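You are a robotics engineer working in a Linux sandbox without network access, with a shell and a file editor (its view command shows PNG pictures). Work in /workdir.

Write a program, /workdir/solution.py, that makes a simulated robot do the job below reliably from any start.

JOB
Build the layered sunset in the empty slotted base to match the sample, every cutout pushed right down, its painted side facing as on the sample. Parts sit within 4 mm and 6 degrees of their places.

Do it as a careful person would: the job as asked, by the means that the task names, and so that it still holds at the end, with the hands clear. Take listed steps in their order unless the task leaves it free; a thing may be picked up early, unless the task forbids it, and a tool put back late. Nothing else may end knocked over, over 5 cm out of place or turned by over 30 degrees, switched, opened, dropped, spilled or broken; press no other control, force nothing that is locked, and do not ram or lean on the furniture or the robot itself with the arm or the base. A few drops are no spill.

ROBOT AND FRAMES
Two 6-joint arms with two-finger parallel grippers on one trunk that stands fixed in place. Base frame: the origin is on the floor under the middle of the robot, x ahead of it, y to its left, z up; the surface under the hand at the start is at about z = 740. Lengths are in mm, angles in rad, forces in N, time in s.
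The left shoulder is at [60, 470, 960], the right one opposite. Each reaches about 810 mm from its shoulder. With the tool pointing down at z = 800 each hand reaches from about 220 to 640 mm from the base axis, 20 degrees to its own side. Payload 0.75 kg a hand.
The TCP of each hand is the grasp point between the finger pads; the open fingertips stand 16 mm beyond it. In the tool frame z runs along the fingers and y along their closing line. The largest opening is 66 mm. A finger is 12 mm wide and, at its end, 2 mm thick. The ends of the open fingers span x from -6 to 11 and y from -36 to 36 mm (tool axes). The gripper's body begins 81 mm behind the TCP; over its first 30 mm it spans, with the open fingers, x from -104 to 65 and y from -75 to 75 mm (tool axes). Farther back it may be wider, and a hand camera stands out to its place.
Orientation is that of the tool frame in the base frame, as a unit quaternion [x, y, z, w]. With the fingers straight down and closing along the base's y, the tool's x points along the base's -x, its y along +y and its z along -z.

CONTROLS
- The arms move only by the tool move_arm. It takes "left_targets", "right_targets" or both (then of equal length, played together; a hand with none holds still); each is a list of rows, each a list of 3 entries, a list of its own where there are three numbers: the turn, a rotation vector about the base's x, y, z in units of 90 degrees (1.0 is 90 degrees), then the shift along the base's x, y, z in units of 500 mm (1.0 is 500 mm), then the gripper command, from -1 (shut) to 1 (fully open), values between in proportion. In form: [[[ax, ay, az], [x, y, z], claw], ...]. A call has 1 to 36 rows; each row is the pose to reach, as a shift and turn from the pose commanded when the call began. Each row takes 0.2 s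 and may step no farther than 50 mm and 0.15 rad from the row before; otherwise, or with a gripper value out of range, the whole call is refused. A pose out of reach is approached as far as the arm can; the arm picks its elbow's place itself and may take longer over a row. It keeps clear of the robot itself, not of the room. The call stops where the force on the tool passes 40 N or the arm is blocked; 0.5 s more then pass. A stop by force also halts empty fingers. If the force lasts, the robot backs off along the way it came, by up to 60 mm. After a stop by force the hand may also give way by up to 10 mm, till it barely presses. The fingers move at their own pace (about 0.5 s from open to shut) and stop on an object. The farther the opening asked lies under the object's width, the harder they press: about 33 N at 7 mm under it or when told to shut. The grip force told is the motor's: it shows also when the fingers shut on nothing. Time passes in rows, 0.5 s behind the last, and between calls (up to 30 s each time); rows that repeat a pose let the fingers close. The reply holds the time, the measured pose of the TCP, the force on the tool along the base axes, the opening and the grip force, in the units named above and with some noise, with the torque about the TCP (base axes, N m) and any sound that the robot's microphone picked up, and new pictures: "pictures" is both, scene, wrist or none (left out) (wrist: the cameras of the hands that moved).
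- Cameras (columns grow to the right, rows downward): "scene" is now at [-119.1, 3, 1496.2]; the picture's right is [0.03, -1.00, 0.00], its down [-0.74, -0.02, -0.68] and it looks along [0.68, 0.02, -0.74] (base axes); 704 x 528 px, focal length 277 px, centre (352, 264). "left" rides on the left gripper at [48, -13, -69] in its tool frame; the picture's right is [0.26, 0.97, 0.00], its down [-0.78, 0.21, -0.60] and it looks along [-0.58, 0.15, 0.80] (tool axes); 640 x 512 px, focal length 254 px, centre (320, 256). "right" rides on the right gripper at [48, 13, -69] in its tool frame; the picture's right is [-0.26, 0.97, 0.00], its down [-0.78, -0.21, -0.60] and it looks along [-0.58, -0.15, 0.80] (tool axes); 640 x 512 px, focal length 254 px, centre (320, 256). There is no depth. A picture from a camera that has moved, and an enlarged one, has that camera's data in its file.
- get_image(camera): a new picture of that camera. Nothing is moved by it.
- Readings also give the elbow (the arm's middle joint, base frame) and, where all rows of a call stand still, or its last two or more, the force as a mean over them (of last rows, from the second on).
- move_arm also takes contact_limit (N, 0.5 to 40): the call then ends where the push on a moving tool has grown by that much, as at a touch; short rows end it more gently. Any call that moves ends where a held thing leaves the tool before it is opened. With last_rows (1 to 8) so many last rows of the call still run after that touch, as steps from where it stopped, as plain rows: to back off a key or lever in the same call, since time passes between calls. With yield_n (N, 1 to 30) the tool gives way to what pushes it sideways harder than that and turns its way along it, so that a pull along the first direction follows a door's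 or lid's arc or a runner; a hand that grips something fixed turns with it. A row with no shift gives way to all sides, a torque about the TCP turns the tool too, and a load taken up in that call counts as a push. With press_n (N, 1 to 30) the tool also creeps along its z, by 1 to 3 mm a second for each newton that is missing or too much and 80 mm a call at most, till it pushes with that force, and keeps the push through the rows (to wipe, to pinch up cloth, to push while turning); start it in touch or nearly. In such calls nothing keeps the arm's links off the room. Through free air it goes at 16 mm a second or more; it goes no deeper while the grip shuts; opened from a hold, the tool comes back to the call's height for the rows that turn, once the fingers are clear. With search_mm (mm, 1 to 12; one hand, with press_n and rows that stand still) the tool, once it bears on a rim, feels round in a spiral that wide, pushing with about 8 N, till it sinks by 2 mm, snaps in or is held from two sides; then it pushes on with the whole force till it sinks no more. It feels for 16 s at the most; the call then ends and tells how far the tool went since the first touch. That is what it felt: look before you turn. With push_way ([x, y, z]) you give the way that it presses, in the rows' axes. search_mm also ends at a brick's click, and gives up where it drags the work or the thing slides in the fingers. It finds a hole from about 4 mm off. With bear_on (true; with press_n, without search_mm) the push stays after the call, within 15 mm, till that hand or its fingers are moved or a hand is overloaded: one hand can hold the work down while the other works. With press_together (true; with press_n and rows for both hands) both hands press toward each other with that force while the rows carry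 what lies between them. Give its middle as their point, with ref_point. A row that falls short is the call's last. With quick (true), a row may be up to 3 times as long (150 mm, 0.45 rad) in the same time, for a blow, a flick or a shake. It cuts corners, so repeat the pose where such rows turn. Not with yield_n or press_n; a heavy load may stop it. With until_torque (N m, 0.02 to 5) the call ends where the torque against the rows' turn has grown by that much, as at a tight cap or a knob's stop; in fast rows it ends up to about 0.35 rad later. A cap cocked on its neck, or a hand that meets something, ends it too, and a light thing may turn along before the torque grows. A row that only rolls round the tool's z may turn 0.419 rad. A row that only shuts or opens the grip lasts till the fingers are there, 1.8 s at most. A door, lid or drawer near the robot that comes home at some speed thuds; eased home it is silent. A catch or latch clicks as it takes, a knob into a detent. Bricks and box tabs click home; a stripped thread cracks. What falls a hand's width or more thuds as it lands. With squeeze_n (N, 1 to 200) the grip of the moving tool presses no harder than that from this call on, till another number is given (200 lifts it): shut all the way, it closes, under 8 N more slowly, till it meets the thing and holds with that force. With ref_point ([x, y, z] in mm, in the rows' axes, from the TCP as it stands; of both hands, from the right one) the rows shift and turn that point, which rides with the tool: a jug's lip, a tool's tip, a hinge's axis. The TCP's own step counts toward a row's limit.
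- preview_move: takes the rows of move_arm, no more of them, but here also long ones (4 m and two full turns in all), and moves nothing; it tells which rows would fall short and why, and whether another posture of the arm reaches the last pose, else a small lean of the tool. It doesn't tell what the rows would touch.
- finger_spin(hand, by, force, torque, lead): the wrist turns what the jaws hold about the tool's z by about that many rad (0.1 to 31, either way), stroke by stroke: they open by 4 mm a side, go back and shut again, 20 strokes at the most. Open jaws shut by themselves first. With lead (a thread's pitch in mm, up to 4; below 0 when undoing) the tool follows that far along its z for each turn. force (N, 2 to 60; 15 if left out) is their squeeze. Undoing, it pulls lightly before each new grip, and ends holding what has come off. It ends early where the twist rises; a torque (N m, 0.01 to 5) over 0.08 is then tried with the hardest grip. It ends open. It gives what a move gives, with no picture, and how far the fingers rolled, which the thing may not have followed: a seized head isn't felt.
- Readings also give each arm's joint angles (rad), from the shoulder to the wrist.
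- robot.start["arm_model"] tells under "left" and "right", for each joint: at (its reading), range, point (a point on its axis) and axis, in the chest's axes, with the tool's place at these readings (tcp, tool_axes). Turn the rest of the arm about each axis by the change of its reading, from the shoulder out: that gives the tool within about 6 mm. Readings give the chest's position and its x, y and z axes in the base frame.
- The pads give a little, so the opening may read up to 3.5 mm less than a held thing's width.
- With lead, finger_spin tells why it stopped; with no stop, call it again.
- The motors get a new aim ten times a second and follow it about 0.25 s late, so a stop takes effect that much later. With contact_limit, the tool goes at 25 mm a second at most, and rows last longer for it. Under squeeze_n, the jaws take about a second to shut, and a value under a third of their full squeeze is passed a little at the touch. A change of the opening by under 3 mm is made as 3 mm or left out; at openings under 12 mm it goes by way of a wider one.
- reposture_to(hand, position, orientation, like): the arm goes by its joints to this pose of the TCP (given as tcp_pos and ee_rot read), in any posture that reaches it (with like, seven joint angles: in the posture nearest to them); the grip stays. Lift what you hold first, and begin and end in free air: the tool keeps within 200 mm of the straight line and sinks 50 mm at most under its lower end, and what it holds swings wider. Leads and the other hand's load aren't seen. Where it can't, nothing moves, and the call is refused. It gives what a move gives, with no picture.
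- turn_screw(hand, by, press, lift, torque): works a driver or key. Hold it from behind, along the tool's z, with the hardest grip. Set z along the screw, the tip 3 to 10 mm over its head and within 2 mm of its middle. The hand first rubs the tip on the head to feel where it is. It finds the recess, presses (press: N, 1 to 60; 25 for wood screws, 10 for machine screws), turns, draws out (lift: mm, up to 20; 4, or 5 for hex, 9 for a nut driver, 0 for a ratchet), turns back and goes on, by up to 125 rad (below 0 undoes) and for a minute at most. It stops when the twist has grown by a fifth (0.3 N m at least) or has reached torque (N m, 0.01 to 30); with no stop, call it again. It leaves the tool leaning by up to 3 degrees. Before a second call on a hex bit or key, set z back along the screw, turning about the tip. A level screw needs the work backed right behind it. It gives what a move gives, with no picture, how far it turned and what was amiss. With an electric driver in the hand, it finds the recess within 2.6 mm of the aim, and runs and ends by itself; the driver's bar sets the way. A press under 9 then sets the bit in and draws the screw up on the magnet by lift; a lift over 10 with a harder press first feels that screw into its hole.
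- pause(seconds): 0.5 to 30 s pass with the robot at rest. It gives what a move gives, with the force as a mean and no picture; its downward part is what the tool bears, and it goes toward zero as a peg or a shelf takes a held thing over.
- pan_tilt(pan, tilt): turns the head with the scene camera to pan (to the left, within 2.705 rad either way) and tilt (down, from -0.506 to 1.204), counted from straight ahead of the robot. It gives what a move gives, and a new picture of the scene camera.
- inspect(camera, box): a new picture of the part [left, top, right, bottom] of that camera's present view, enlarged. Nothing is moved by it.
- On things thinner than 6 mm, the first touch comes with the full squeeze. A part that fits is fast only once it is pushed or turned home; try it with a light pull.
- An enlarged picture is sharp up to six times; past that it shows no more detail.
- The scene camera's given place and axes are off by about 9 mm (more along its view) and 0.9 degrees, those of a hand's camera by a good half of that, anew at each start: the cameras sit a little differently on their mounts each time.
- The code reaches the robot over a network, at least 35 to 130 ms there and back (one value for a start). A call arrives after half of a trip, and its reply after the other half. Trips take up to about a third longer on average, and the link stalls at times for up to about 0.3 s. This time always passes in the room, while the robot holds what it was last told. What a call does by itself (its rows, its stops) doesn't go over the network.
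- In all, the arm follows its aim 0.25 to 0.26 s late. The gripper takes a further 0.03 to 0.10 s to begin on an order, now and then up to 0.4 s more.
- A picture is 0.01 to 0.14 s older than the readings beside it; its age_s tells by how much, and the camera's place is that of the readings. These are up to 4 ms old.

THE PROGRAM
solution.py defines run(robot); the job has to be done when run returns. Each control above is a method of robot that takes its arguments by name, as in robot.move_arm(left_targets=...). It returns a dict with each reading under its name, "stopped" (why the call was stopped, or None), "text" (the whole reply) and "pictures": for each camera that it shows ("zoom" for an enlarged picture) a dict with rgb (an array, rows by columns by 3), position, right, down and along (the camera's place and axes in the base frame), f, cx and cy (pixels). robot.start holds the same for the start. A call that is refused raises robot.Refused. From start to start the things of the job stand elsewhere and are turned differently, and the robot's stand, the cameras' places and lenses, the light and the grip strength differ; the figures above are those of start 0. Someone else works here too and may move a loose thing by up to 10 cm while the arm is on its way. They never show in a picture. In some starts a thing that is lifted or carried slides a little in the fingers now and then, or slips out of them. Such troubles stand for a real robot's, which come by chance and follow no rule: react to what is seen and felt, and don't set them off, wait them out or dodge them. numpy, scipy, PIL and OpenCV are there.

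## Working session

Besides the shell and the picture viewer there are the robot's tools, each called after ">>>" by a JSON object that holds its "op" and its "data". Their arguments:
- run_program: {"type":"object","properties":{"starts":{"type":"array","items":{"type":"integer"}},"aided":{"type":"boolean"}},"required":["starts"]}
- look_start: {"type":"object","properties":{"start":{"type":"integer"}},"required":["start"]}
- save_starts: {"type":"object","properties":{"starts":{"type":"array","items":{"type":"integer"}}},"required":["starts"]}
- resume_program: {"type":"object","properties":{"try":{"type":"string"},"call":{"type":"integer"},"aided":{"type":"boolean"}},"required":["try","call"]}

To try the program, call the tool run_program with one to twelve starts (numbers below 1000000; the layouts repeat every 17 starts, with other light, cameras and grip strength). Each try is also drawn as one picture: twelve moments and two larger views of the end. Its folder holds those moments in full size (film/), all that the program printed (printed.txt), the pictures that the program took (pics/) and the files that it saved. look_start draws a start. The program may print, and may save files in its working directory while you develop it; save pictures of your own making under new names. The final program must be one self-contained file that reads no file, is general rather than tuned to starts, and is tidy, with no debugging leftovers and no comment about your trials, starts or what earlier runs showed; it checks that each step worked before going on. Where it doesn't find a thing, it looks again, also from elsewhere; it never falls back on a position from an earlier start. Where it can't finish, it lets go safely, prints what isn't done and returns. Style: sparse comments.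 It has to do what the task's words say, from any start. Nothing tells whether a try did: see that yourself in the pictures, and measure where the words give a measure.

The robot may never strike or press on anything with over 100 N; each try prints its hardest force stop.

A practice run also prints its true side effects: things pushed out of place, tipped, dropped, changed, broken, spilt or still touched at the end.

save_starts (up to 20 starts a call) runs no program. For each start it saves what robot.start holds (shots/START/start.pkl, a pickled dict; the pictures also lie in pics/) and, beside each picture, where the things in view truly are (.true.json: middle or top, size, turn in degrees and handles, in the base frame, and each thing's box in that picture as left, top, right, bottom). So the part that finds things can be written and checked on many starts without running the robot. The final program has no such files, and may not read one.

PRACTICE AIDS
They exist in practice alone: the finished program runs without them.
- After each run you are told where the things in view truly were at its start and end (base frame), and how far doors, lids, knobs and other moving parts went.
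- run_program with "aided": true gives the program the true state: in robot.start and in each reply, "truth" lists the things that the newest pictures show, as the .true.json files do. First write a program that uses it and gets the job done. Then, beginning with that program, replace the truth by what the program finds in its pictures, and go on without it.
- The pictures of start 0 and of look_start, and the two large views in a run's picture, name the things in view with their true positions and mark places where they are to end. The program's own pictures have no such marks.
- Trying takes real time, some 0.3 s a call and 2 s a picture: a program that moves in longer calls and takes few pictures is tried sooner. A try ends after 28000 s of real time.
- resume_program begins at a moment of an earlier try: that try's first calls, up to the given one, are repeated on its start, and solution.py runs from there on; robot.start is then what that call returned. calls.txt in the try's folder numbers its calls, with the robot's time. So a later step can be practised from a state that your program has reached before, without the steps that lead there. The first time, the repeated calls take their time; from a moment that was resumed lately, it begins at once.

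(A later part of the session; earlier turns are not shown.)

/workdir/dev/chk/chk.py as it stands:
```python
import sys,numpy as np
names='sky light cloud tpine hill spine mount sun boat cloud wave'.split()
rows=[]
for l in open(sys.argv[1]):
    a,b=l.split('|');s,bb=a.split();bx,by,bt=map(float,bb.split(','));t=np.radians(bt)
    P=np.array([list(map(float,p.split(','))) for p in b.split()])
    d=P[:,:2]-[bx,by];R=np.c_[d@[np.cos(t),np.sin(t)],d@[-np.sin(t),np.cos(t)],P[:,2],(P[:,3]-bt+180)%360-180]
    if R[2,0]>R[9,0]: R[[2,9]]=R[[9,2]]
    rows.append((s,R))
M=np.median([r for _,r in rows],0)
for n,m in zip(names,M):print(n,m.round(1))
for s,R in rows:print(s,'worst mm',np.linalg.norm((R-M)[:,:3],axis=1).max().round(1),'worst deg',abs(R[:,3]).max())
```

View /workdir/runs/050_start510/film.png

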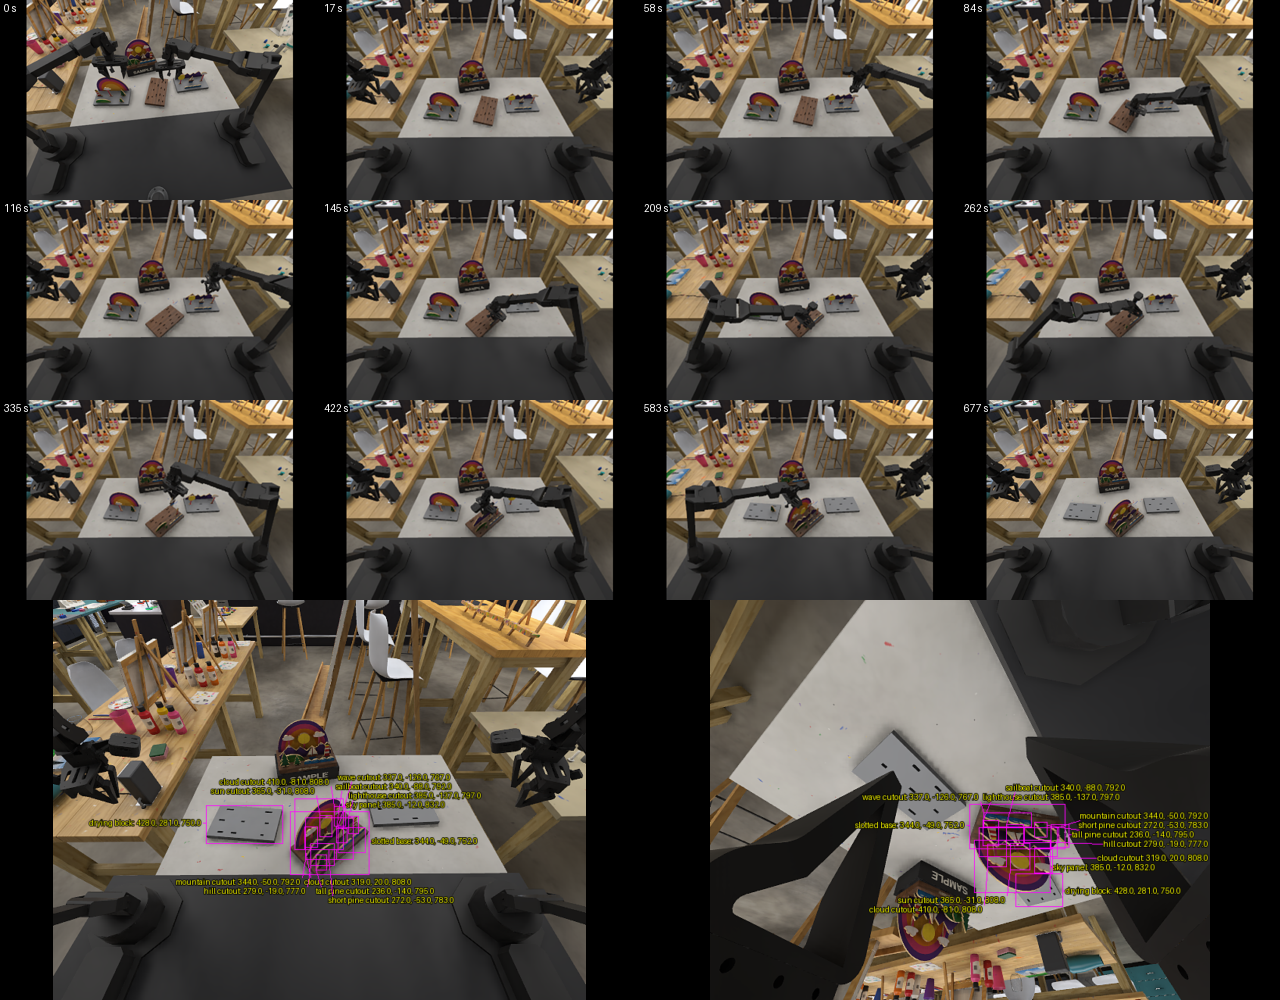

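View /workdir/runs/050_start500/film.png

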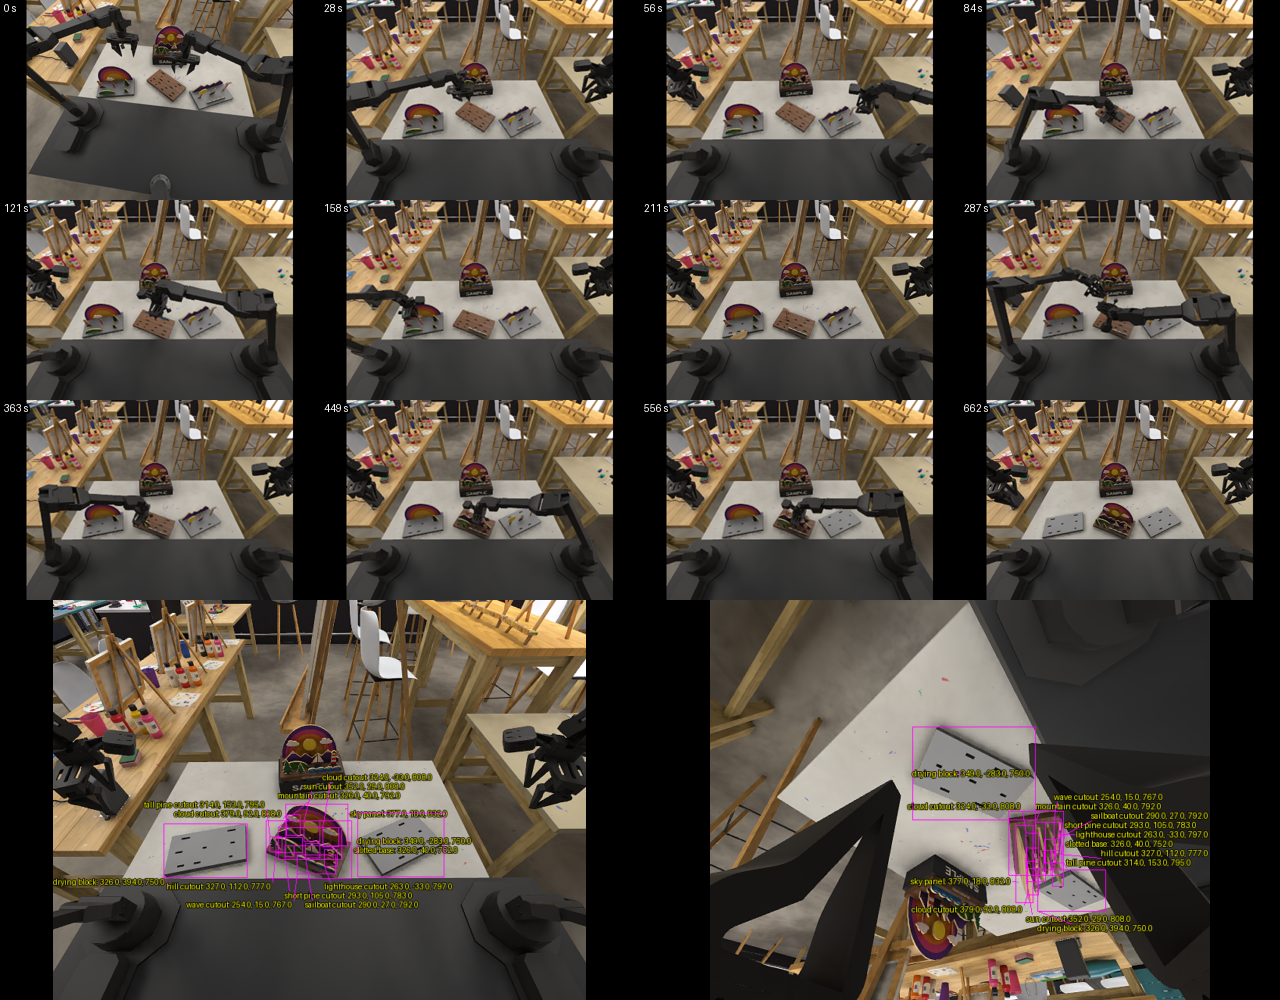

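>>> {"op": "run_program", "data": {"starts": [512,513,514,515,516,7001,7002,7003,7004,7005,7006,7007]}}

```text
start 512: the program ran to its end; ended at 556 s after 232 calls; force stops 0; side effects: none; picture: runs/051_start512/film.png
truly, at the start (base frame, mm): slotted base middle [476.0, 75.0, 752.0], turned -32.0 degrees; sky panel middle [507.0, 371.0, 828.0], turned -114.0 degrees; lighthouse cutout middle [495.0, 480.0, 793.0], turned -114.0 degrees; cloud cutout middle [461.0, 402.0, 804.0], turned -114.0 degrees; tall pine cutout middle [422.0, 315.0, 791.0], turned -114.0 degrees; hill cutout middle [428.0, 466.0, 773.0], turned -114.0 degrees; short pine cutout middle [374.0, 342.0, 779.0], turned -114.0 degrees; mountain cutout middle [588.0, -276.0, 788.0], turned -75.0 degrees; sun cutout middle [512.0, -203.0, 804.0], turned -75.0 degrees; sailboat cutout middle [534.0, -290.0, 788.0], turned -75.0 degrees; cloud cutout middle [557.0, -377.0, 804.0], turned -75.0 degrees; wave cutout middle [481.0, -304.0, 763.0], turned -75.0 degrees; drying block middle [457.0, 393.0, 750.0], turned -114.0 degrees; drying block middle [534.0, -290.0, 750.0], turned -75.0 degrees
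truly, at the end (base frame, mm): slotted base middle [318.0, -24.0, 752.0], turned -61.0 degrees; sky panel middle [367.0, 4.0, 832.0], turned -61.0 degrees; lighthouse cutout middle [338.0, -118.0, 797.0], turned -61.0 degrees; cloud cutout middle [310.0, 49.0, 808.0], turned -61.0 degrees; tall pine cutout middle [222.0, 35.0, 795.0], turned -61.0 degrees; hill cutout middle [262.0, 21.0, 777.0], turned -61.0 degrees; short pine cutout middle [247.0, -10.0, 783.0], turned -61.0 degrees; mountain cutout middle [318.0, -24.0, 792.0], turned -61.0 degrees; sun cutout middle [343.0, -11.0, 808.0], turned -61.0 degrees; sailboat cutout middle [306.0, -61.0, 792.0], turned -61.0 degrees; cloud cutout middle [376.0, -70.0, 808.0], turned -61.0 degrees; wave cutout middle [294.0, -97.0, 767.0], turned -61.0 degrees; drying block middle [455.0, 393.0, 750.0], turned -113.0 degrees
The sunset is built.

start 513: the program ran to its end; ended at 559 s after 211 calls; force stops 0; side effects: none; picture: runs/051_start513/film.png
truly, at the start (base frame, mm): slotted base middle [376.0, -63.0, 752.0], turned -167.0 degrees; sky panel middle [432.0, 196.0, 828.0], turned -113.0 degrees; lighthouse cutout middle [418.0, 304.0, 793.0], turned -113.0 degrees; cloud cutout middle [385.0, 226.0, 804.0], turned -113.0 degrees; tall pine cutout middle [348.0, 138.0, 791.0], turned -113.0 degrees; hill cutout middle [352.0, 289.0, 773.0], turned -113.0 degrees; short pine cutout middle [300.0, 164.0, 779.0], turned -113.0 degrees; mountain cutout middle [456.0, -336.0, 788.0], turned -94.0 degrees; sun cutout middle [407.0, -242.0, 804.0], turned -94.0 degrees; sailboat cutout middle [401.0, -332.0, 788.0], turned -94.0 degrees; cloud cutout middle [395.0, -422.0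, 804.0], turned -94.0 degrees; wave cutout middle [346.0, -328.0, 763.0], turned -94.0 degrees; drying block middle [381.0, 217.0, 750.0], turned -113.0 degrees; drying block middle [401.0, -332.0, 750.0], turned -94.0 degrees
truly, at the end (base frame, mm): slotted base middle [334.0, -17.0, 752.0], turned -176.0 degrees; sky panel middle [338.0, -73.0, 832.0], turned -176.0 degrees; lighthouse cutout middle [240.0, 5.0, 798.0], turned -176.0 degrees; cloud cutout middle [268.0, -50.0, 808.0], turned -176.0 degrees; tall pine cutout middle [427.0, 46.0, 795.0], turned -176.0 degrees; hill cutout middle [397.0, 16.0, 777.0], turned -176.0 degrees; short pine cutout middle [375.0, 43.0, 783.0], turned -176.0 degrees; mountain cutout middle [334.0, -17.0, 792.0], turned -176.0 degrees; sun cutout middle [336.0, -45.0, 808.0], turned -176.0 degrees; sailboat cutout middle [305.0, 9.0, 792.0], turned -176.0 degrees; cloud cutout middle [404.0, -40.0, 808.0], turned -176.0 degrees; wave cutout middle [277.0, 35.0, 767.0], turned -176.0 degrees; drying block middle [400.0, -333.0, 750.0], turned -94.0 degrees
The sunset is built.

start 514: the program ran to its end; ended at 617 s after 273 calls; force stops 0; side effects: none; picture: runs/051_start514/film.png
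truly, at the start (base frame, mm): slotted base middle [336.0, 46.0, 752.0], turned -179.0 degrees; sky panel middle [479.0, 274.0, 828.0], turned -107.0 degrees; lighthouse cutout middle [455.0, 381.0, 793.0], turned -107.0 degrees; cloud cutout middle [430.0, 300.0, 804.0], turned -107.0 degrees; tall pine cutout middle [401.0, 209.0, 791.0], turned -107.0 degrees; hill cutout middle [391.0, 359.0, 773.0], turned -107.0 degrees; short pine cutout middle [350.0, 230.0, 779.0], turned -107.0 degrees; mountain cutout middle [422.0, -211.0, 788.0], turned -73.0 degrees; sun cutout middle [343.0, -141.0, 804.0], turned -73.0 degrees; sailboat cutout middle [370.0, -227.0, 788.0], turned -73.0 degrees; cloud cutout middle [396.0, -313.0, 804.0], turned -73.0 degrees; wave cutout middle [317.0, -243.0, 763.0], turned -73.0 degrees; drying block middle [427.0, 290.0, 750.0], turned -107.0 degrees; drying block middle [370.0, -227.0, 750.0], turned -73.0 degrees; glued sunset sample middle [639.0, -31.0, 862.0], turned -91.0 degrees
truly, at the end (base frame, mm): slotted base middle [332.0, -1.0, 752.0], turned -178.0 degrees; sky panel middle [334.0, -57.0, 832.0], turned -178.0 degrees; lighthouse cutout middle [239.0, 24.0, 797.0], turned -178.0 degrees; cloud cutout middle [401.0, -26.0, 808.0], turned -177.0 degrees; tall pine cutout middle [428.0, 59.0, 795.0], turned -178.0 degrees; hill cutout middle [397.0, 30.0, 777.0], turned -178.0 degrees; short pine cutout middle [376.0, 57.0, 783.0], turned -178.0 degrees; mountain cutout middle [332.0, -1.0, 792.0], turned -178.0 degrees; sun cutout middle [333.0, -29.0, 808.0], turned -178.0 degrees; sailboat cutout middle [305.0, 26.0, 792.0], turned -178.0 degrees; cloud cutout middle [265.0, -31.0, 808.0], turned -178.0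 degrees; wave cutout middle [279.0, 53.0, 767.0], turned -178.0 degrees; drying block middle [424.0, 291.0, 750.0], turned -108.0 degrees; drying block middle [370.0, -227.0, 750.0], turned -73.0 degrees
The sunset is built.

start 515: the program ran to its end; ended at 583 s after 253 calls; force stops 0; side effects: none; picture: runs/051_start515/film.png
truly, at the start (base frame, mm): slotted base middle [516.0, 55.0, 752.0], turned -174.0 degrees; sky panel middle [490.0, 334.0, 828.0], turned -108.0 degrees; lighthouse cutout middle [467.0, 441.0, 793.0], turned -108.0 degrees; cloud cutout middle [441.0, 361.0, 804.0], turned -108.0 degrees; tall pine cutout middle [411.0, 270.0, 791.0], turned -108.0 degrees; hill cutout middle [402.0, 420.0, 773.0], turned -108.0 degrees; short pine cutout middle [361.0, 292.0, 779.0], turned -108.0 degrees; mountain cutout middle [437.0, -255.0, 788.0], turned -56.0 degrees; sun cutout middle [341.0, -211.0, 804.0], turned -56.0 degrees; sailboat cutout middle [391.0, -286.0, 788.0], turned -56.0 degrees; cloud cutout middle [442.0, -360.0, 804.0], turned -56.0 degrees; wave cutout middle [346.0, -317.0, 763.0], turned -56.0 degrees; drying block middle [438.0, 351.0, 750.0], turned -108.0 degrees; drying block middle [391.0, -286.0, 750.0], turned -56.0 degrees
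truly, at the end (base frame, mm): slotted base middle [347.0, 48.0, 752.0], turned -162.0 degrees; sky panel middle [364.0, -5.0, 832.0], turned -162.0 degrees; lighthouse cutout middle [251.0, 46.0, 797.0], turned -162.0 degrees; cloud cutout middle [420.0, 43.0, 808.0], turned -163.0 degrees; tall pine cutout middle [423.0, 132.0, 795.0], turned -162.0 degrees; hill cutout middle [401.0, 95.0, 777.0], turned -162.0 degrees; short pine cutout middle [373.0, 116.0, 783.0], turned -162.0 degrees; mountain cutout middle [347.0, 48.0, 792.0], turned -162.0 degrees; sun cutout middle [356.0, 21.0, 808.0], turned -162.0 degrees; sailboat cutout middle [314.0, 67.0, 792.0], turned -162.0 degrees; cloud cutout middle [291.0, 0.0, 808.0], turned -162.0 degrees; wave cutout middle [280.0, 85.0, 767.0], turned -162.0 degrees; drying block middle [436.0, 352.0, 750.0], turned -108.0 degrees; drying block middle [389.0, -287.0, 750.0], turned -56.0 degrees
The sunset is built.

start 516: the program ran to its end; ended at 605 s after 258 calls; force stops 0; side effects: none; picture: runs/051_start516/film.png
truly, at the start (base frame, mm): slotted base middle [455.0, 82.0, 752.0], turned -5.0 degrees; sky panel middle [587.0, 320.0, 828.0], turned -95.0 degrees; lighthouse cutout middle [540.0, 419.0, 793.0], turned -95.0 degrees; cloud cutout middle [533.0, 335.0, 804.0], turned -95.0 degrees; tall pine cutout middle [524.0, 240.0, 791.0], turned -95.0 degrees; hill cutout middle [482.0, 384.0, 773.0], turned -95.0 degrees; short pine cutout middle [470.0, 250.0, 779.0], turned -95.0 degrees; mountain cutout middle [459.0, -192.0, 788.0], turned -94.0 degrees; sun cutout middle [410.0, -98.0, 804.0], turned -94.0 degrees; sailboat cutout middle [404.0, -188.0, 788.0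], turned -94.0 degrees; cloud cutout middle [398.0, -278.0, 804.0], turned -94.0 degrees; wave cutout middle [349.0, -185.0, 763.0], turned -94.0 degrees; drying block middle [532.0, 325.0, 750.0], turned -95.0 degrees; drying block middle [404.0, -188.0, 750.0], turned -94.0 degrees
truly, at the end (base frame, mm): slotted base middle [408.0, 29.0, 752.0], turned -3.0 degrees; sky panel middle [410.0, 86.0, 832.0], turned -3.0 degrees; lighthouse cutout middle [498.0, -2.0, 797.0], turned -2.0 degrees; cloud cutout middle [477.0, 55.0, 808.0], turned -3.0 degrees; tall pine cutout middle [307.0, -22.0, 795.0], turned -2.0 degrees; hill cutout middle [341.0, 5.0, 777.0], turned -3.0 degrees; short pine cutout middle [359.0, -24.0, 783.0], turned -3.0 degrees; mountain cutout middle [407.0, 29.0, 792.0], turned -3.0 degrees; sun cutout middle [409.0, 57.0, 808.0], turned -2.0 degrees; sailboat cutout middle [432.0, 0.0, 792.0], turned -3.0 degrees; cloud cutout middle [341.0, 60.0, 808.0], turned -1.0 degrees; wave cutout middle [457.0, -29.0, 767.0], turned -3.0 degrees
The sunset is built.

start 7001: the program ran to its end; ended at 584 s after 240 calls; force stops 0; side effects: none; picture: runs/051_start7001/film.png
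truly, at the start (base frame, mm): slotted base middle [497.0, 16.0, 752.0], turned 175.0 degrees; sky panel middle [478.0, 305.0, 828.0], turned -94.0 degrees; lighthouse cutout middle [430.0, 404.0, 793.0], turned -94.0 degrees; cloud cutout middle [424.0, 319.0, 804.0], turned -94.0 degrees; tall pine cutout middle [417.0, 224.0, 791.0], turned -94.0 degrees; hill cutout middle [373.0, 368.0, 773.0], turned -94.0 degrees; short pine cutout middle [363.0, 233.0, 779.0], turned -94.0 degrees; mountain cutout middle [671.0, -331.0, 788.0], turned -94.0 degrees; sun cutout middle [622.0, -237.0, 804.0], turned -94.0 degrees; sailboat cutout middle [616.0, -327.0, 788.0], turned -94.0 degrees; cloud cutout middle [611.0, -417.0, 804.0], turned -94.0 degrees; wave cutout middle [561.0, -324.0, 763.0], turned -94.0 degrees; drying block middle [423.0, 309.0, 750.0], turned -94.0 degrees
truly, at the end (base frame, mm): slotted base middle [386.0, 0.0, 752.0], turned 174.0 degrees; sky panel middle [380.0, -56.0, 832.0], turned 174.0 degrees; lighthouse cutout middle [298.0, 37.0, 797.0], turned 174.0 degrees; cloud cutout middle [316.0, -21.0, 808.0], turned 174.0 degrees; tall pine cutout middle [489.0, 45.0, 795.0], turned 174.0 degrees; hill cutout middle [455.0, 21.0, 777.0], turned 174.0 degrees; short pine cutout middle [438.0, 51.0, 783.0], turned 174.0 degrees; mountain cutout middle [386.0, 0.0, 792.0], turned 174.0 degrees; sun cutout middle [383.0, -28.0, 808.0], turned 174.0 degrees; sailboat cutout middle [364.0, 30.0, 792.0], turned 174.0 degrees; cloud cutout middle [451.0, -35.0, 808.0], turned 174.0 degrees; wave cutout middle [340.0, 61.0, 767.0], turned 174.0 degrees; drying block middle [423.0, 310.0, 750.0], turned -94.0 degrees
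The sunset is built.

start 7002: the program ran to its end; ended at 565 s after 235 calls; force stops 0; side effects: none; picture: runs/051_start7002/film.png
truly, at the start (base frame, mm): slotted base middle [442.0, 127.0, 752.0], turned -57.0 degrees; sky panel middle [486.0, 445.0, 828.0], turned -92.0 degrees; lighthouse cutout middle [435.0, 542.0, 793.0], turned -92.0 degrees; cloud cutout middle [431.0, 457.0, 804.0], turned -92.0 degrees; tall pine cutout middle [427.0, 362.0, 791.0], turned -92.0 degrees; hill cutout middle [378.0, 504.0, 773.0], turned -92.0 degrees; short pine cutout middle [373.0, 369.0, 779.0], turned -92.0 degrees; mountain cutout middle [346.0, -211.0, 788.0], turned -80.0 degrees; sun cutout middle [276.0, -132.0, 804.0], turned -80.0 degrees; sailboat cutout middle [292.0, -220.0, 788.0], turned -80.0 degrees; cloud cutout middle [307.0, -309.0, 804.0], turned -80.0 degrees; wave cutout middle [238.0, -230.0, 763.0], turned -80.0 degrees; drying block middle [292.0, -220.0, 750.0], turned -80.0 degrees; drying block middle [431.0, 447.0, 750.0], turned -92.0 degrees; glued sunset sample middle [699.0, 54.0, 862.0], turned -84.0 degrees
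truly, at the end (base frame, mm): slotted base middle [282.0, 59.0, 752.0], turned -88.0 degrees; sky panel middle [338.0, 62.0, 832.0], turned -88.0 degrees; lighthouse cutout middle [258.0, -34.0, 797.0], turned -87.0 degrees; cloud cutout middle [307.0, 129.0, 808.0], turned -88.0 degrees; tall pine cutout middle [222.0, 155.0, 795.0], turned -88.0 degrees; hill cutout middle [251.0, 124.0, 777.0], turned -88.0 degrees; short pine cutout middle [224.0, 103.0, 783.0], turned -87.0 degrees; mountain cutout middle [282.0, 59.0, 792.0], turned -88.0 degrees; sun cutout middle [310.0, 60.0, 808.0], turned -88.0 degrees; sailboat cutout middle [255.0, 32.0, 792.0], turned -88.0 degrees; cloud cutout middle [313.0, -8.0, 808.0], turned -88.0 degrees; wave cutout middle [228.0, 4.0, 767.0], turned -88.0 degrees; drying block middle [428.0, 447.0, 750.0], turned -92.0 degrees; drying block middle [289.0, -221.0, 750.0], turned -80.0 degrees
The sunset is built.

start 7003: the program ran to its end; ended at 532 s after 230 calls; force stops 0; side effects: none; picture: runs/051_start7003/film.png
truly, at the start (base frame, mm): slotted base middle [352.0, -26.0, 752.0], turned -154.0 degrees; sky panel middle [460.0, 293.0, 828.0], turned -90.0 degrees; lighthouse cutout middle [405.0, 388.0, 793.0], turned -90.0 degrees; cloud cutout middle [405.0, 303.0, 804.0], turned -90.0 degrees; tall pine cutout middle [406.0, 208.0, 791.0], turned -90.0 degrees; hill cutout middle [350.0, 348.0, 773.0], turned -90.0 degrees; short pine cutout middle [351.0, 213.0, 779.0], turned -90.0 degrees; mountain cutout middle [383.0, -305.0, 788.0], turned -66.0 degrees; sun cutout middle [297.0, -245.0, 804.0], turned -66.0 degrees; sailboat cutout middle [333.0, -327.0, 788.0],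 turned -66.0 degrees; cloud cutout middle [369.0, -410.0, 804.0], turned -66.0 degrees; wave cutout middle [283.0, -349.0, 763.0], turned -66.0 degrees; drying block middle [405.0, 293.0, 750.0], turned -90.0 degrees; drying block middle [333.0, -327.0, 750.0], turned -66.0 degrees
truly, at the end (base frame, mm): slotted base middle [328.0, 0.0, 752.0], turned -125.0 degrees; sky panel middle [374.0, -32.0, 832.0], turned -125.0 degrees; lighthouse cutout middle [252.0, -59.0, 797.0], turned -125.0 degrees; cloud cutout middle [390.0, 40.0, 808.0], turned -125.0 degrees; tall pine cutout middle [338.0, 113.0, 795.0], turned -125.0 degrees; hill cutout middle [343.0, 70.0, 777.0], turned -125.0 degrees; short pine cutout middle [309.0, 70.0, 783.0], turned -125.0 degrees; mountain cutout middle [328.0, 0.0, 792.0], turned -125.0 degrees; sun cutout middle [351.0, -16.0, 808.0], turned -125.0 degrees; sailboat cutout middle [290.0, -5.0, 792.0], turned -125.0 degrees; cloud cutout middle [312.0, -72.0, 808.0], turned -124.0 degrees; wave cutout middle [252.0, -11.0, 767.0], turned -125.0 degrees; drying block middle [332.0, -327.0, 750.0], turned -66.0 degrees; drying block middle [404.0, 293.0, 750.0], turned -89.0 degrees
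The sunset is built.

start 7004: the program ran to its end; ended at 576 s after 271 calls; force stops 0; side effects: none; picture: runs/051_start7004/film.png
truly, at the start (base frame, mm): slotted base middle [442.0, -63.0, 752.0], turned -15.0 degrees; sky panel middle [484.0, 275.0, 828.0], turned -96.0 degrees; lighthouse cutout middle [439.0, 375.0, 793.0], turned -96.0 degrees; cloud cutout middle [430.0, 291.0, 804.0], turned -96.0 degrees; tall pine cutout middle [420.0, 196.0, 791.0], turned -96.0 degrees; hill cutout middle [380.0, 341.0, 773.0], turned -96.0 degrees; short pine cutout middle [366.0, 207.0, 779.0], turned -96.0 degrees; mountain cutout middle [550.0, -345.0, 788.0], turned -87.0 degrees; sun cutout middle [490.0, -257.0, 804.0], turned -87.0 degrees; sailboat cutout middle [495.0, -347.0, 788.0], turned -87.0 degrees; cloud cutout middle [499.0, -437.0, 804.0], turned -87.0 degrees; wave cutout middle [440.0, -350.0, 763.0], turned -87.0 degrees; drying block middle [429.0, 281.0, 750.0], turned -96.0 degrees; drying block middle [495.0, -347.0, 750.0], turned -87.0 degrees
truly, at the end (base frame, mm): slotted base middle [339.0, -53.0, 752.0], turned -47.0 degrees; sky panel middle [381.0, -14.0, 832.0], turned -47.0 degrees; lighthouse cutout middle [381.0, -139.0, 797.0], turned -47.0 degrees; cloud cutout middle [314.0, 17.0, 808.0], turned -47.0 degrees; tall pine cutout middle [232.0, -18.0, 795.0], turned -47.0 degrees; hill cutout middle [274.0, -22.0, 777.0], turned -47.0 degrees; short pine cutout middle [267.0, -57.0, 783.0], turned -47.0 degrees; mountain cutout middle [340.0, -53.0, 792.0], turned -47.0 degrees; sun cutout middle [360.0, -34.0, 808.0], turned -48.0 degrees; sailboat cutout middle [337.0, -91.0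, 792.0], turned -47.0 degrees; cloud cutout middle [406.0, -84.0, 808.0], turned -47.0 degrees; wave cutout middle [333.0, -129.0, 767.0], turned -47.0 degrees; drying block middle [428.0, 281.0, 750.0], turned -96.0 degrees
The sunset is built.

start 7005: the program ran to its end; ended at 551 s after 254 calls; force stops 0; side effects: none; picture: runs/051_start7005/film.png
truly, at the start (base frame, mm): slotted base middle [420.0, 88.0, 752.0], turned -95.0 degrees; sky panel middle [520.0, 398.0, 828.0], turned -94.0 degrees; lighthouse cutout middle [471.0, 496.0, 793.0], turned -94.0 degrees; cloud cutout middle [465.0, 412.0, 804.0], turned -94.0 degrees; tall pine cutout middle [459.0, 317.0, 791.0], turned -94.0 degrees; hill cutout middle [413.0, 460.0, 773.0], turned -94.0 degrees; short pine cutout middle [404.0, 326.0, 779.0], turned -94.0 degrees; mountain cutout middle [526.0, -243.0, 788.0], turned -108.0 degrees; sun cutout middle [501.0, -141.0, 804.0], turned -108.0 degrees; sailboat cutout middle [474.0, -226.0, 788.0], turned -108.0 degrees; cloud cutout middle [446.0, -312.0, 804.0], turned -108.0 degrees; wave cutout middle [421.0, -209.0, 763.0], turned -108.0 degrees; drying block middle [465.0, 402.0, 750.0], turned -94.0 degrees; drying block middle [474.0, -226.0, 750.0], turned -108.0 degrees
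truly, at the end (base frame, mm): slotted base middle [420.0, 88.0, 752.0], turned -95.0 degrees; sky panel middle [476.0, 83.0, 832.0], turned -95.0 degrees; lighthouse cutout middle [384.0, -1.0, 797.0], turned -95.0 degrees; cloud cutout middle [454.0, 154.0, 808.0], turned -95.0 degrees; tall pine cutout middle [374.0, 192.0, 795.0], turned -95.0 degrees; hill cutout middle [399.0, 156.0, 777.0], turned -95.0 degrees; short pine cutout middle [369.0, 140.0, 783.0], turned -95.0 degrees; mountain cutout middle [420.0, 88.0, 792.0], turned -95.0 degrees; sun cutout middle [448.0, 85.0, 808.0], turned -96.0 degrees; sailboat cutout middle [390.0, 65.0, 792.0], turned -96.0 degrees; cloud cutout middle [442.0, 18.0, 808.0], turned -96.0 degrees; wave cutout middle [359.0, 41.0, 767.0], turned -95.0 degrees; drying block middle [464.0, 402.0, 750.0], turned -94.0 degrees
The sunset is built.

start 7006: the program ran to its end; ended at 530 s after 221 calls; force stops 0; side effects: none; picture: runs/051_start7006/film.png
truly, at the start (base frame, mm): slotted base middle [476.0, 75.0, 752.0], turned -32.0 degrees; sky panel middle [507.0, 371.0, 828.0], turned -114.0 degrees; lighthouse cutout middle [495.0, 480.0, 793.0], turned -114.0 degrees; cloud cutout middle [460.0, 402.0, 804.0], turned -114.0 degrees; tall pine cutout middle [422.0, 315.0, 791.0], turned -114.0 degrees; hill cutout middle [428.0, 466.0, 773.0], turned -114.0 degrees; short pine cutout middle [374.0, 342.0, 779.0], turned -114.0 degrees; mountain cutout middle [588.0, -276.0, 788.0], turned -75.0 degrees; sun cutout middle [512.0, -203.0, 804.0], turned -75.0 degrees; sailboat cutout middle [535.0, -290.0, 788.0], turned -75.0 degrees; cloud cutout middle [557.0, -377.0, 804.0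], turned -75.0 degrees; wave cutout middle [481.0, -304.0, 763.0], turned -75.0 degrees; drying block middle [456.0, 393.0, 750.0], turned -114.0 degrees; drying block middle [535.0, -290.0, 750.0], turned -75.0 degrees
truly, at the end (base frame, mm): slotted base middle [318.0, -24.0, 752.0], turned -62.0 degrees; sky panel middle [367.0, 2.0, 832.0], turned -62.0 degrees; lighthouse cutout middle [337.0, -118.0, 797.0], turned -62.0 degrees; cloud cutout middle [311.0, 48.0, 808.0], turned -62.0 degrees; tall pine cutout middle [222.0, 36.0, 795.0], turned -62.0 degrees; hill cutout middle [262.0, 21.0, 777.0], turned -62.0 degrees; short pine cutout middle [247.0, -10.0, 783.0], turned -62.0 degrees; mountain cutout middle [318.0, -25.0, 792.0], turned -62.0 degrees; sun cutout middle [343.0, -12.0, 808.0], turned -62.0 degrees; sailboat cutout middle [306.0, -61.0, 792.0], turned -62.0 degrees; cloud cutout middle [375.0, -72.0, 808.0], turned -62.0 degrees; wave cutout middle [293.0, -97.0, 767.0], turned -62.0 degrees; drying block middle [456.0, 393.0, 750.0], turned -114.0 degrees
The sunset is built.

start 7007: the program ran to its end; ended at 609 s after 239 calls; force stops 0; side effects: none; picture: runs/051_start7007/film.png
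truly, at the start (base frame, mm): slotted base middle [376.0, -63.0, 752.0], turned -167.0 degrees; sky panel middle [432.0, 195.0, 828.0], turned -113.0 degrees; lighthouse cutout middle [418.0, 304.0, 793.0], turned -113.0 degrees; cloud cutout middle [385.0, 226.0, 804.0], turned -113.0 degrees; tall pine cutout middle [348.0, 138.0, 791.0], turned -113.0 degrees; hill cutout middle [352.0, 289.0, 773.0], turned -113.0 degrees; short pine cutout middle [300.0, 164.0, 779.0], turned -113.0 degrees; mountain cutout middle [456.0, -336.0, 788.0], turned -94.0 degrees; sun cutout middle [407.0, -242.0, 804.0], turned -94.0 degrees; sailboat cutout middle [401.0, -332.0, 788.0], turned -94.0 degrees; cloud cutout middle [395.0, -422.0, 804.0], turned -94.0 degrees; wave cutout middle [346.0, -328.0, 763.0], turned -94.0 degrees; drying block middle [381.0, 217.0, 750.0], turned -113.0 degrees; drying block middle [401.0, -332.0, 750.0], turned -94.0 degrees
truly, at the end (base frame, mm): slotted base middle [335.0, -18.0, 752.0], turned 174.0 degrees; sky panel middle [329.0, -74.0, 832.0], turned 174.0 degrees; lighthouse cutout middle [245.0, 19.0, 797.0], turned 175.0 degrees; cloud cutout middle [264.0, -39.0, 808.0], turned 175.0 degrees; tall pine cutout middle [437.0, 28.0, 795.0], turned 174.0 degrees; hill cutout middle [403.0, 4.0, 777.0], turned 174.0 degrees; short pine cutout middle [385.0, 33.0, 783.0], turned 175.0 degrees; mountain cutout middle [334.0, -18.0, 792.0], turned 174.0 degrees; sun cutout middle [332.0, -46.0, 808.0], turned 174.0 degrees; sailboat cutout middle [311.0, 12.0, 792.0], turned 174.0 degrees; cloud cutout middle [399.0, -52.0, 808.0], turned 174.0 degrees; wave cutout middle [288.0, 43.0, 767.0], turned 174.0 degrees; drying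 block middle [400.0, -333.0, 750.0], turned -94.0 degrees
The sunset is built.
```

```bash
cd /workdir/dev/chk; cat > r051.txt <<'E'
512 318,-24,-61 | 367,4,832,-61 338,-118,797,-61 310,49,808,-61 222,35,795,-61 262,21,777,-61 247,-10,783,-61 318,-24,792,-61 343,-11,808,-61 306,-61,792,-61 376,-70,808,-61 294,-97,767,-61
513 334,-17,-176 | 338,-73,832,-176 240,5,798,-176 268,-50,808,-176 427,46,795,-176 397,16,777,-176 375,43,783,-176 334,-17,792,-176 336,-45,808,-176 305,9,792,-176 404,-40,808,-176 277,35,767,-176
514 332,-1,-178 | 334,-57,832,-178 239,24,797,-178 401,-26,808,-177 428,59,795,-178 397,30,777,-178 376,57,783,-178 332,-1,792,-178 333,-29,808,-178 305,26,792,-178 265,-31,808,-178 279,53,767,-178
515 347,48,-162 | 364,-5,832,-162 251,46,797,-162 420,43,808,-163 423,132,795,-162 401,95,777,-162 373,116,783,-162 347,48,792,-162 356,21,808,-162 314,67,792,-162 291,0,808,-162 280,85,767,-162
516 408,29,-3 | 410,86,832,-3 498,-2,797,-2 477,55,808,-3 307,-22,795,-2 341,5,777,-3 359,-24,783,-3 407,29,792,-3 409,57,808,-2 432,0,792,-3 341,60,808,-1 457,-29,767,-3
7001 386,0,174 | 380,-56,832,174 298,37,797,174 316,-21,808,174 489,45,795,174 455,21,777,174 438,51,783,174 386,0,792,174 383,-28,808,174 364,30,792,174 451,-35,808,174 340,61,767,174
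7002 282,59,-88 | 338,62,832,-88 258,-34,797,-87 307,129,808,-88 222,155,795,-88 251,124,777,-88 224,103,783,-87 282,59,792,-88 310,60,808,-88 255,32,792,-88 313,-8,808,-88 228,4,767,-88
7003 328,0,-125 | 374,-32,832,-125 252,-59,797,-125 390,40,808,-125 338,113,795,-125 343,70,777,-125 309,70,783,-125 328,0,792,-125 351,-16,808,-125 290,-5,792,-125 312,-72,808,-124 252,-11,767,-125
7004 339,-53,-47 | 381,-14,832,-47 381,-139,797,-47 314,17,808,-47 232,-18,795,-47 274,-22,777,-47 267,-57,783,-47 340,-53,792,-47 360,-34,808,-48 337,-91,792,-47 406,-84,808,-47 333,-129,767,-47
7005 420,88,-95 | 476,83,832,-95 384,-1,797,-95 454,154,808,-95 374,192,795,-95 399,156,777,-95 369,140,783,-95 420,88,792,-95 448,85,808,-96 390,65,792,-96 442,18,808,-96 359,41,767,-95
7006 318,-24,-62 | 367,2,832,-62 337,-118,797,-62 311,48,808,-62 222,36,795,-62 262,21,777,-62 247,-10,783,-62 318,-25,792,-62 343,-12,808,-62 306,-61,792,-62 375,-72,808,-62 293,-97,767,-62
7007 335,-18,174 | 329,-74,832,174 245,19,797,175 264,-39,808,175 437,28,795,174 403,4,777,174 385,33,783,175 334,-18,792,174 332,-46,808,174 311,12,792,174 399,-52,808,174 288,43,767,174
E
cat r050.txt r051.txt > all.txt
sed -i 's/^M=.*/M=np.array([(0,56,832,0),(92,-28,797,0),(-68,28,808,0),(-98,-56,795,0),(-66,-28,777,0),(-46,-56,783,0),(0,0,792,0),(0,28,808,0),(26,-28,792,0),(68,28,808,0),(52,-56,767,0)],float)/' chk.py
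python3 chk.py all.txt | grep worst | tr '\n' ';'; echo; cd /workdir; md5sum solution.py dev/solution_v2.py runs/051_start7007/solution.py; grep -n "^import\|^from\|open(\|truth" solution.py
```

```text
500 worst mm 1.3 worst deg 1.0;501 worst mm 1.3 worst deg 1.0;502 worst mm 1.5 worst deg 0.0;503 worst mm 1.3 worst deg 0.0;504 worst mm 1.2 worst deg 0.0;505 worst mm 2.0 worst deg 1.0;506 worst mm 1.3 worst deg 0.0;507 worst mm 1.0 worst deg 0.0;508 worst mm 1.3 worst deg 1.0;509 worst mm 1.8 worst deg 1.0;510 worst mm 1.1 worst deg 1.0;511 worst mm 1.9 worst deg 1.0;512 worst mm 1.0 worst deg 0.0;513 worst mm 1.4 worst deg 0.0;514 worst mm 0.9 worst deg 1.0;515 worst mm 0.7 worst deg 1.0;516 worst mm 1.8 worst deg 2.0;7001 worst mm 1.1 worst deg 0.0;7002 worst mm 1.2 worst deg 1.0;7003 worst mm 0.7 worst deg 1.0;7004 worst mm 1.9 worst deg 1.0;7005 worst mm 1.9 worst deg 1.0;7006 worst mm 1.2 worst deg 0.0;7007 worst mm 1.6 worst deg 1.0;
2bd8de340da2993b8f1307f1242d6852  solution.py
2bd8de340da2993b8f1307f1242d6852  dev/solution_v2.py
2bd8de340da2993b8f1307f1242d6852  runs/051_start7007/solution.py
7:import contextlib
8:import itertools
10:import cv2
11:import numpy as np
12:from numpy.linalg import inv
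13:from scipy.spatial.transform import Rotation
```

View /workdir/runs/051_start7002/film.png

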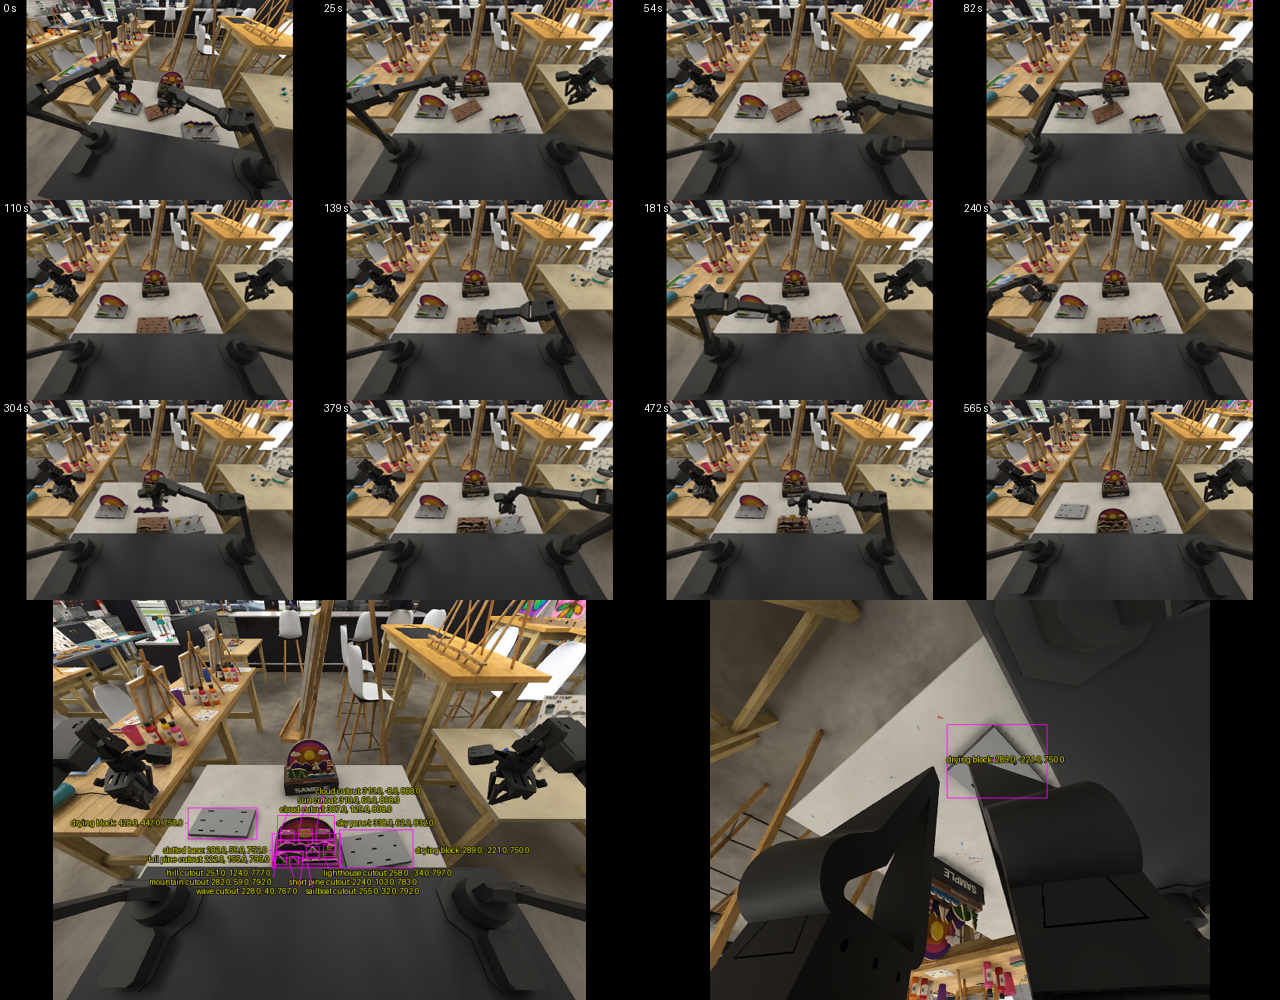

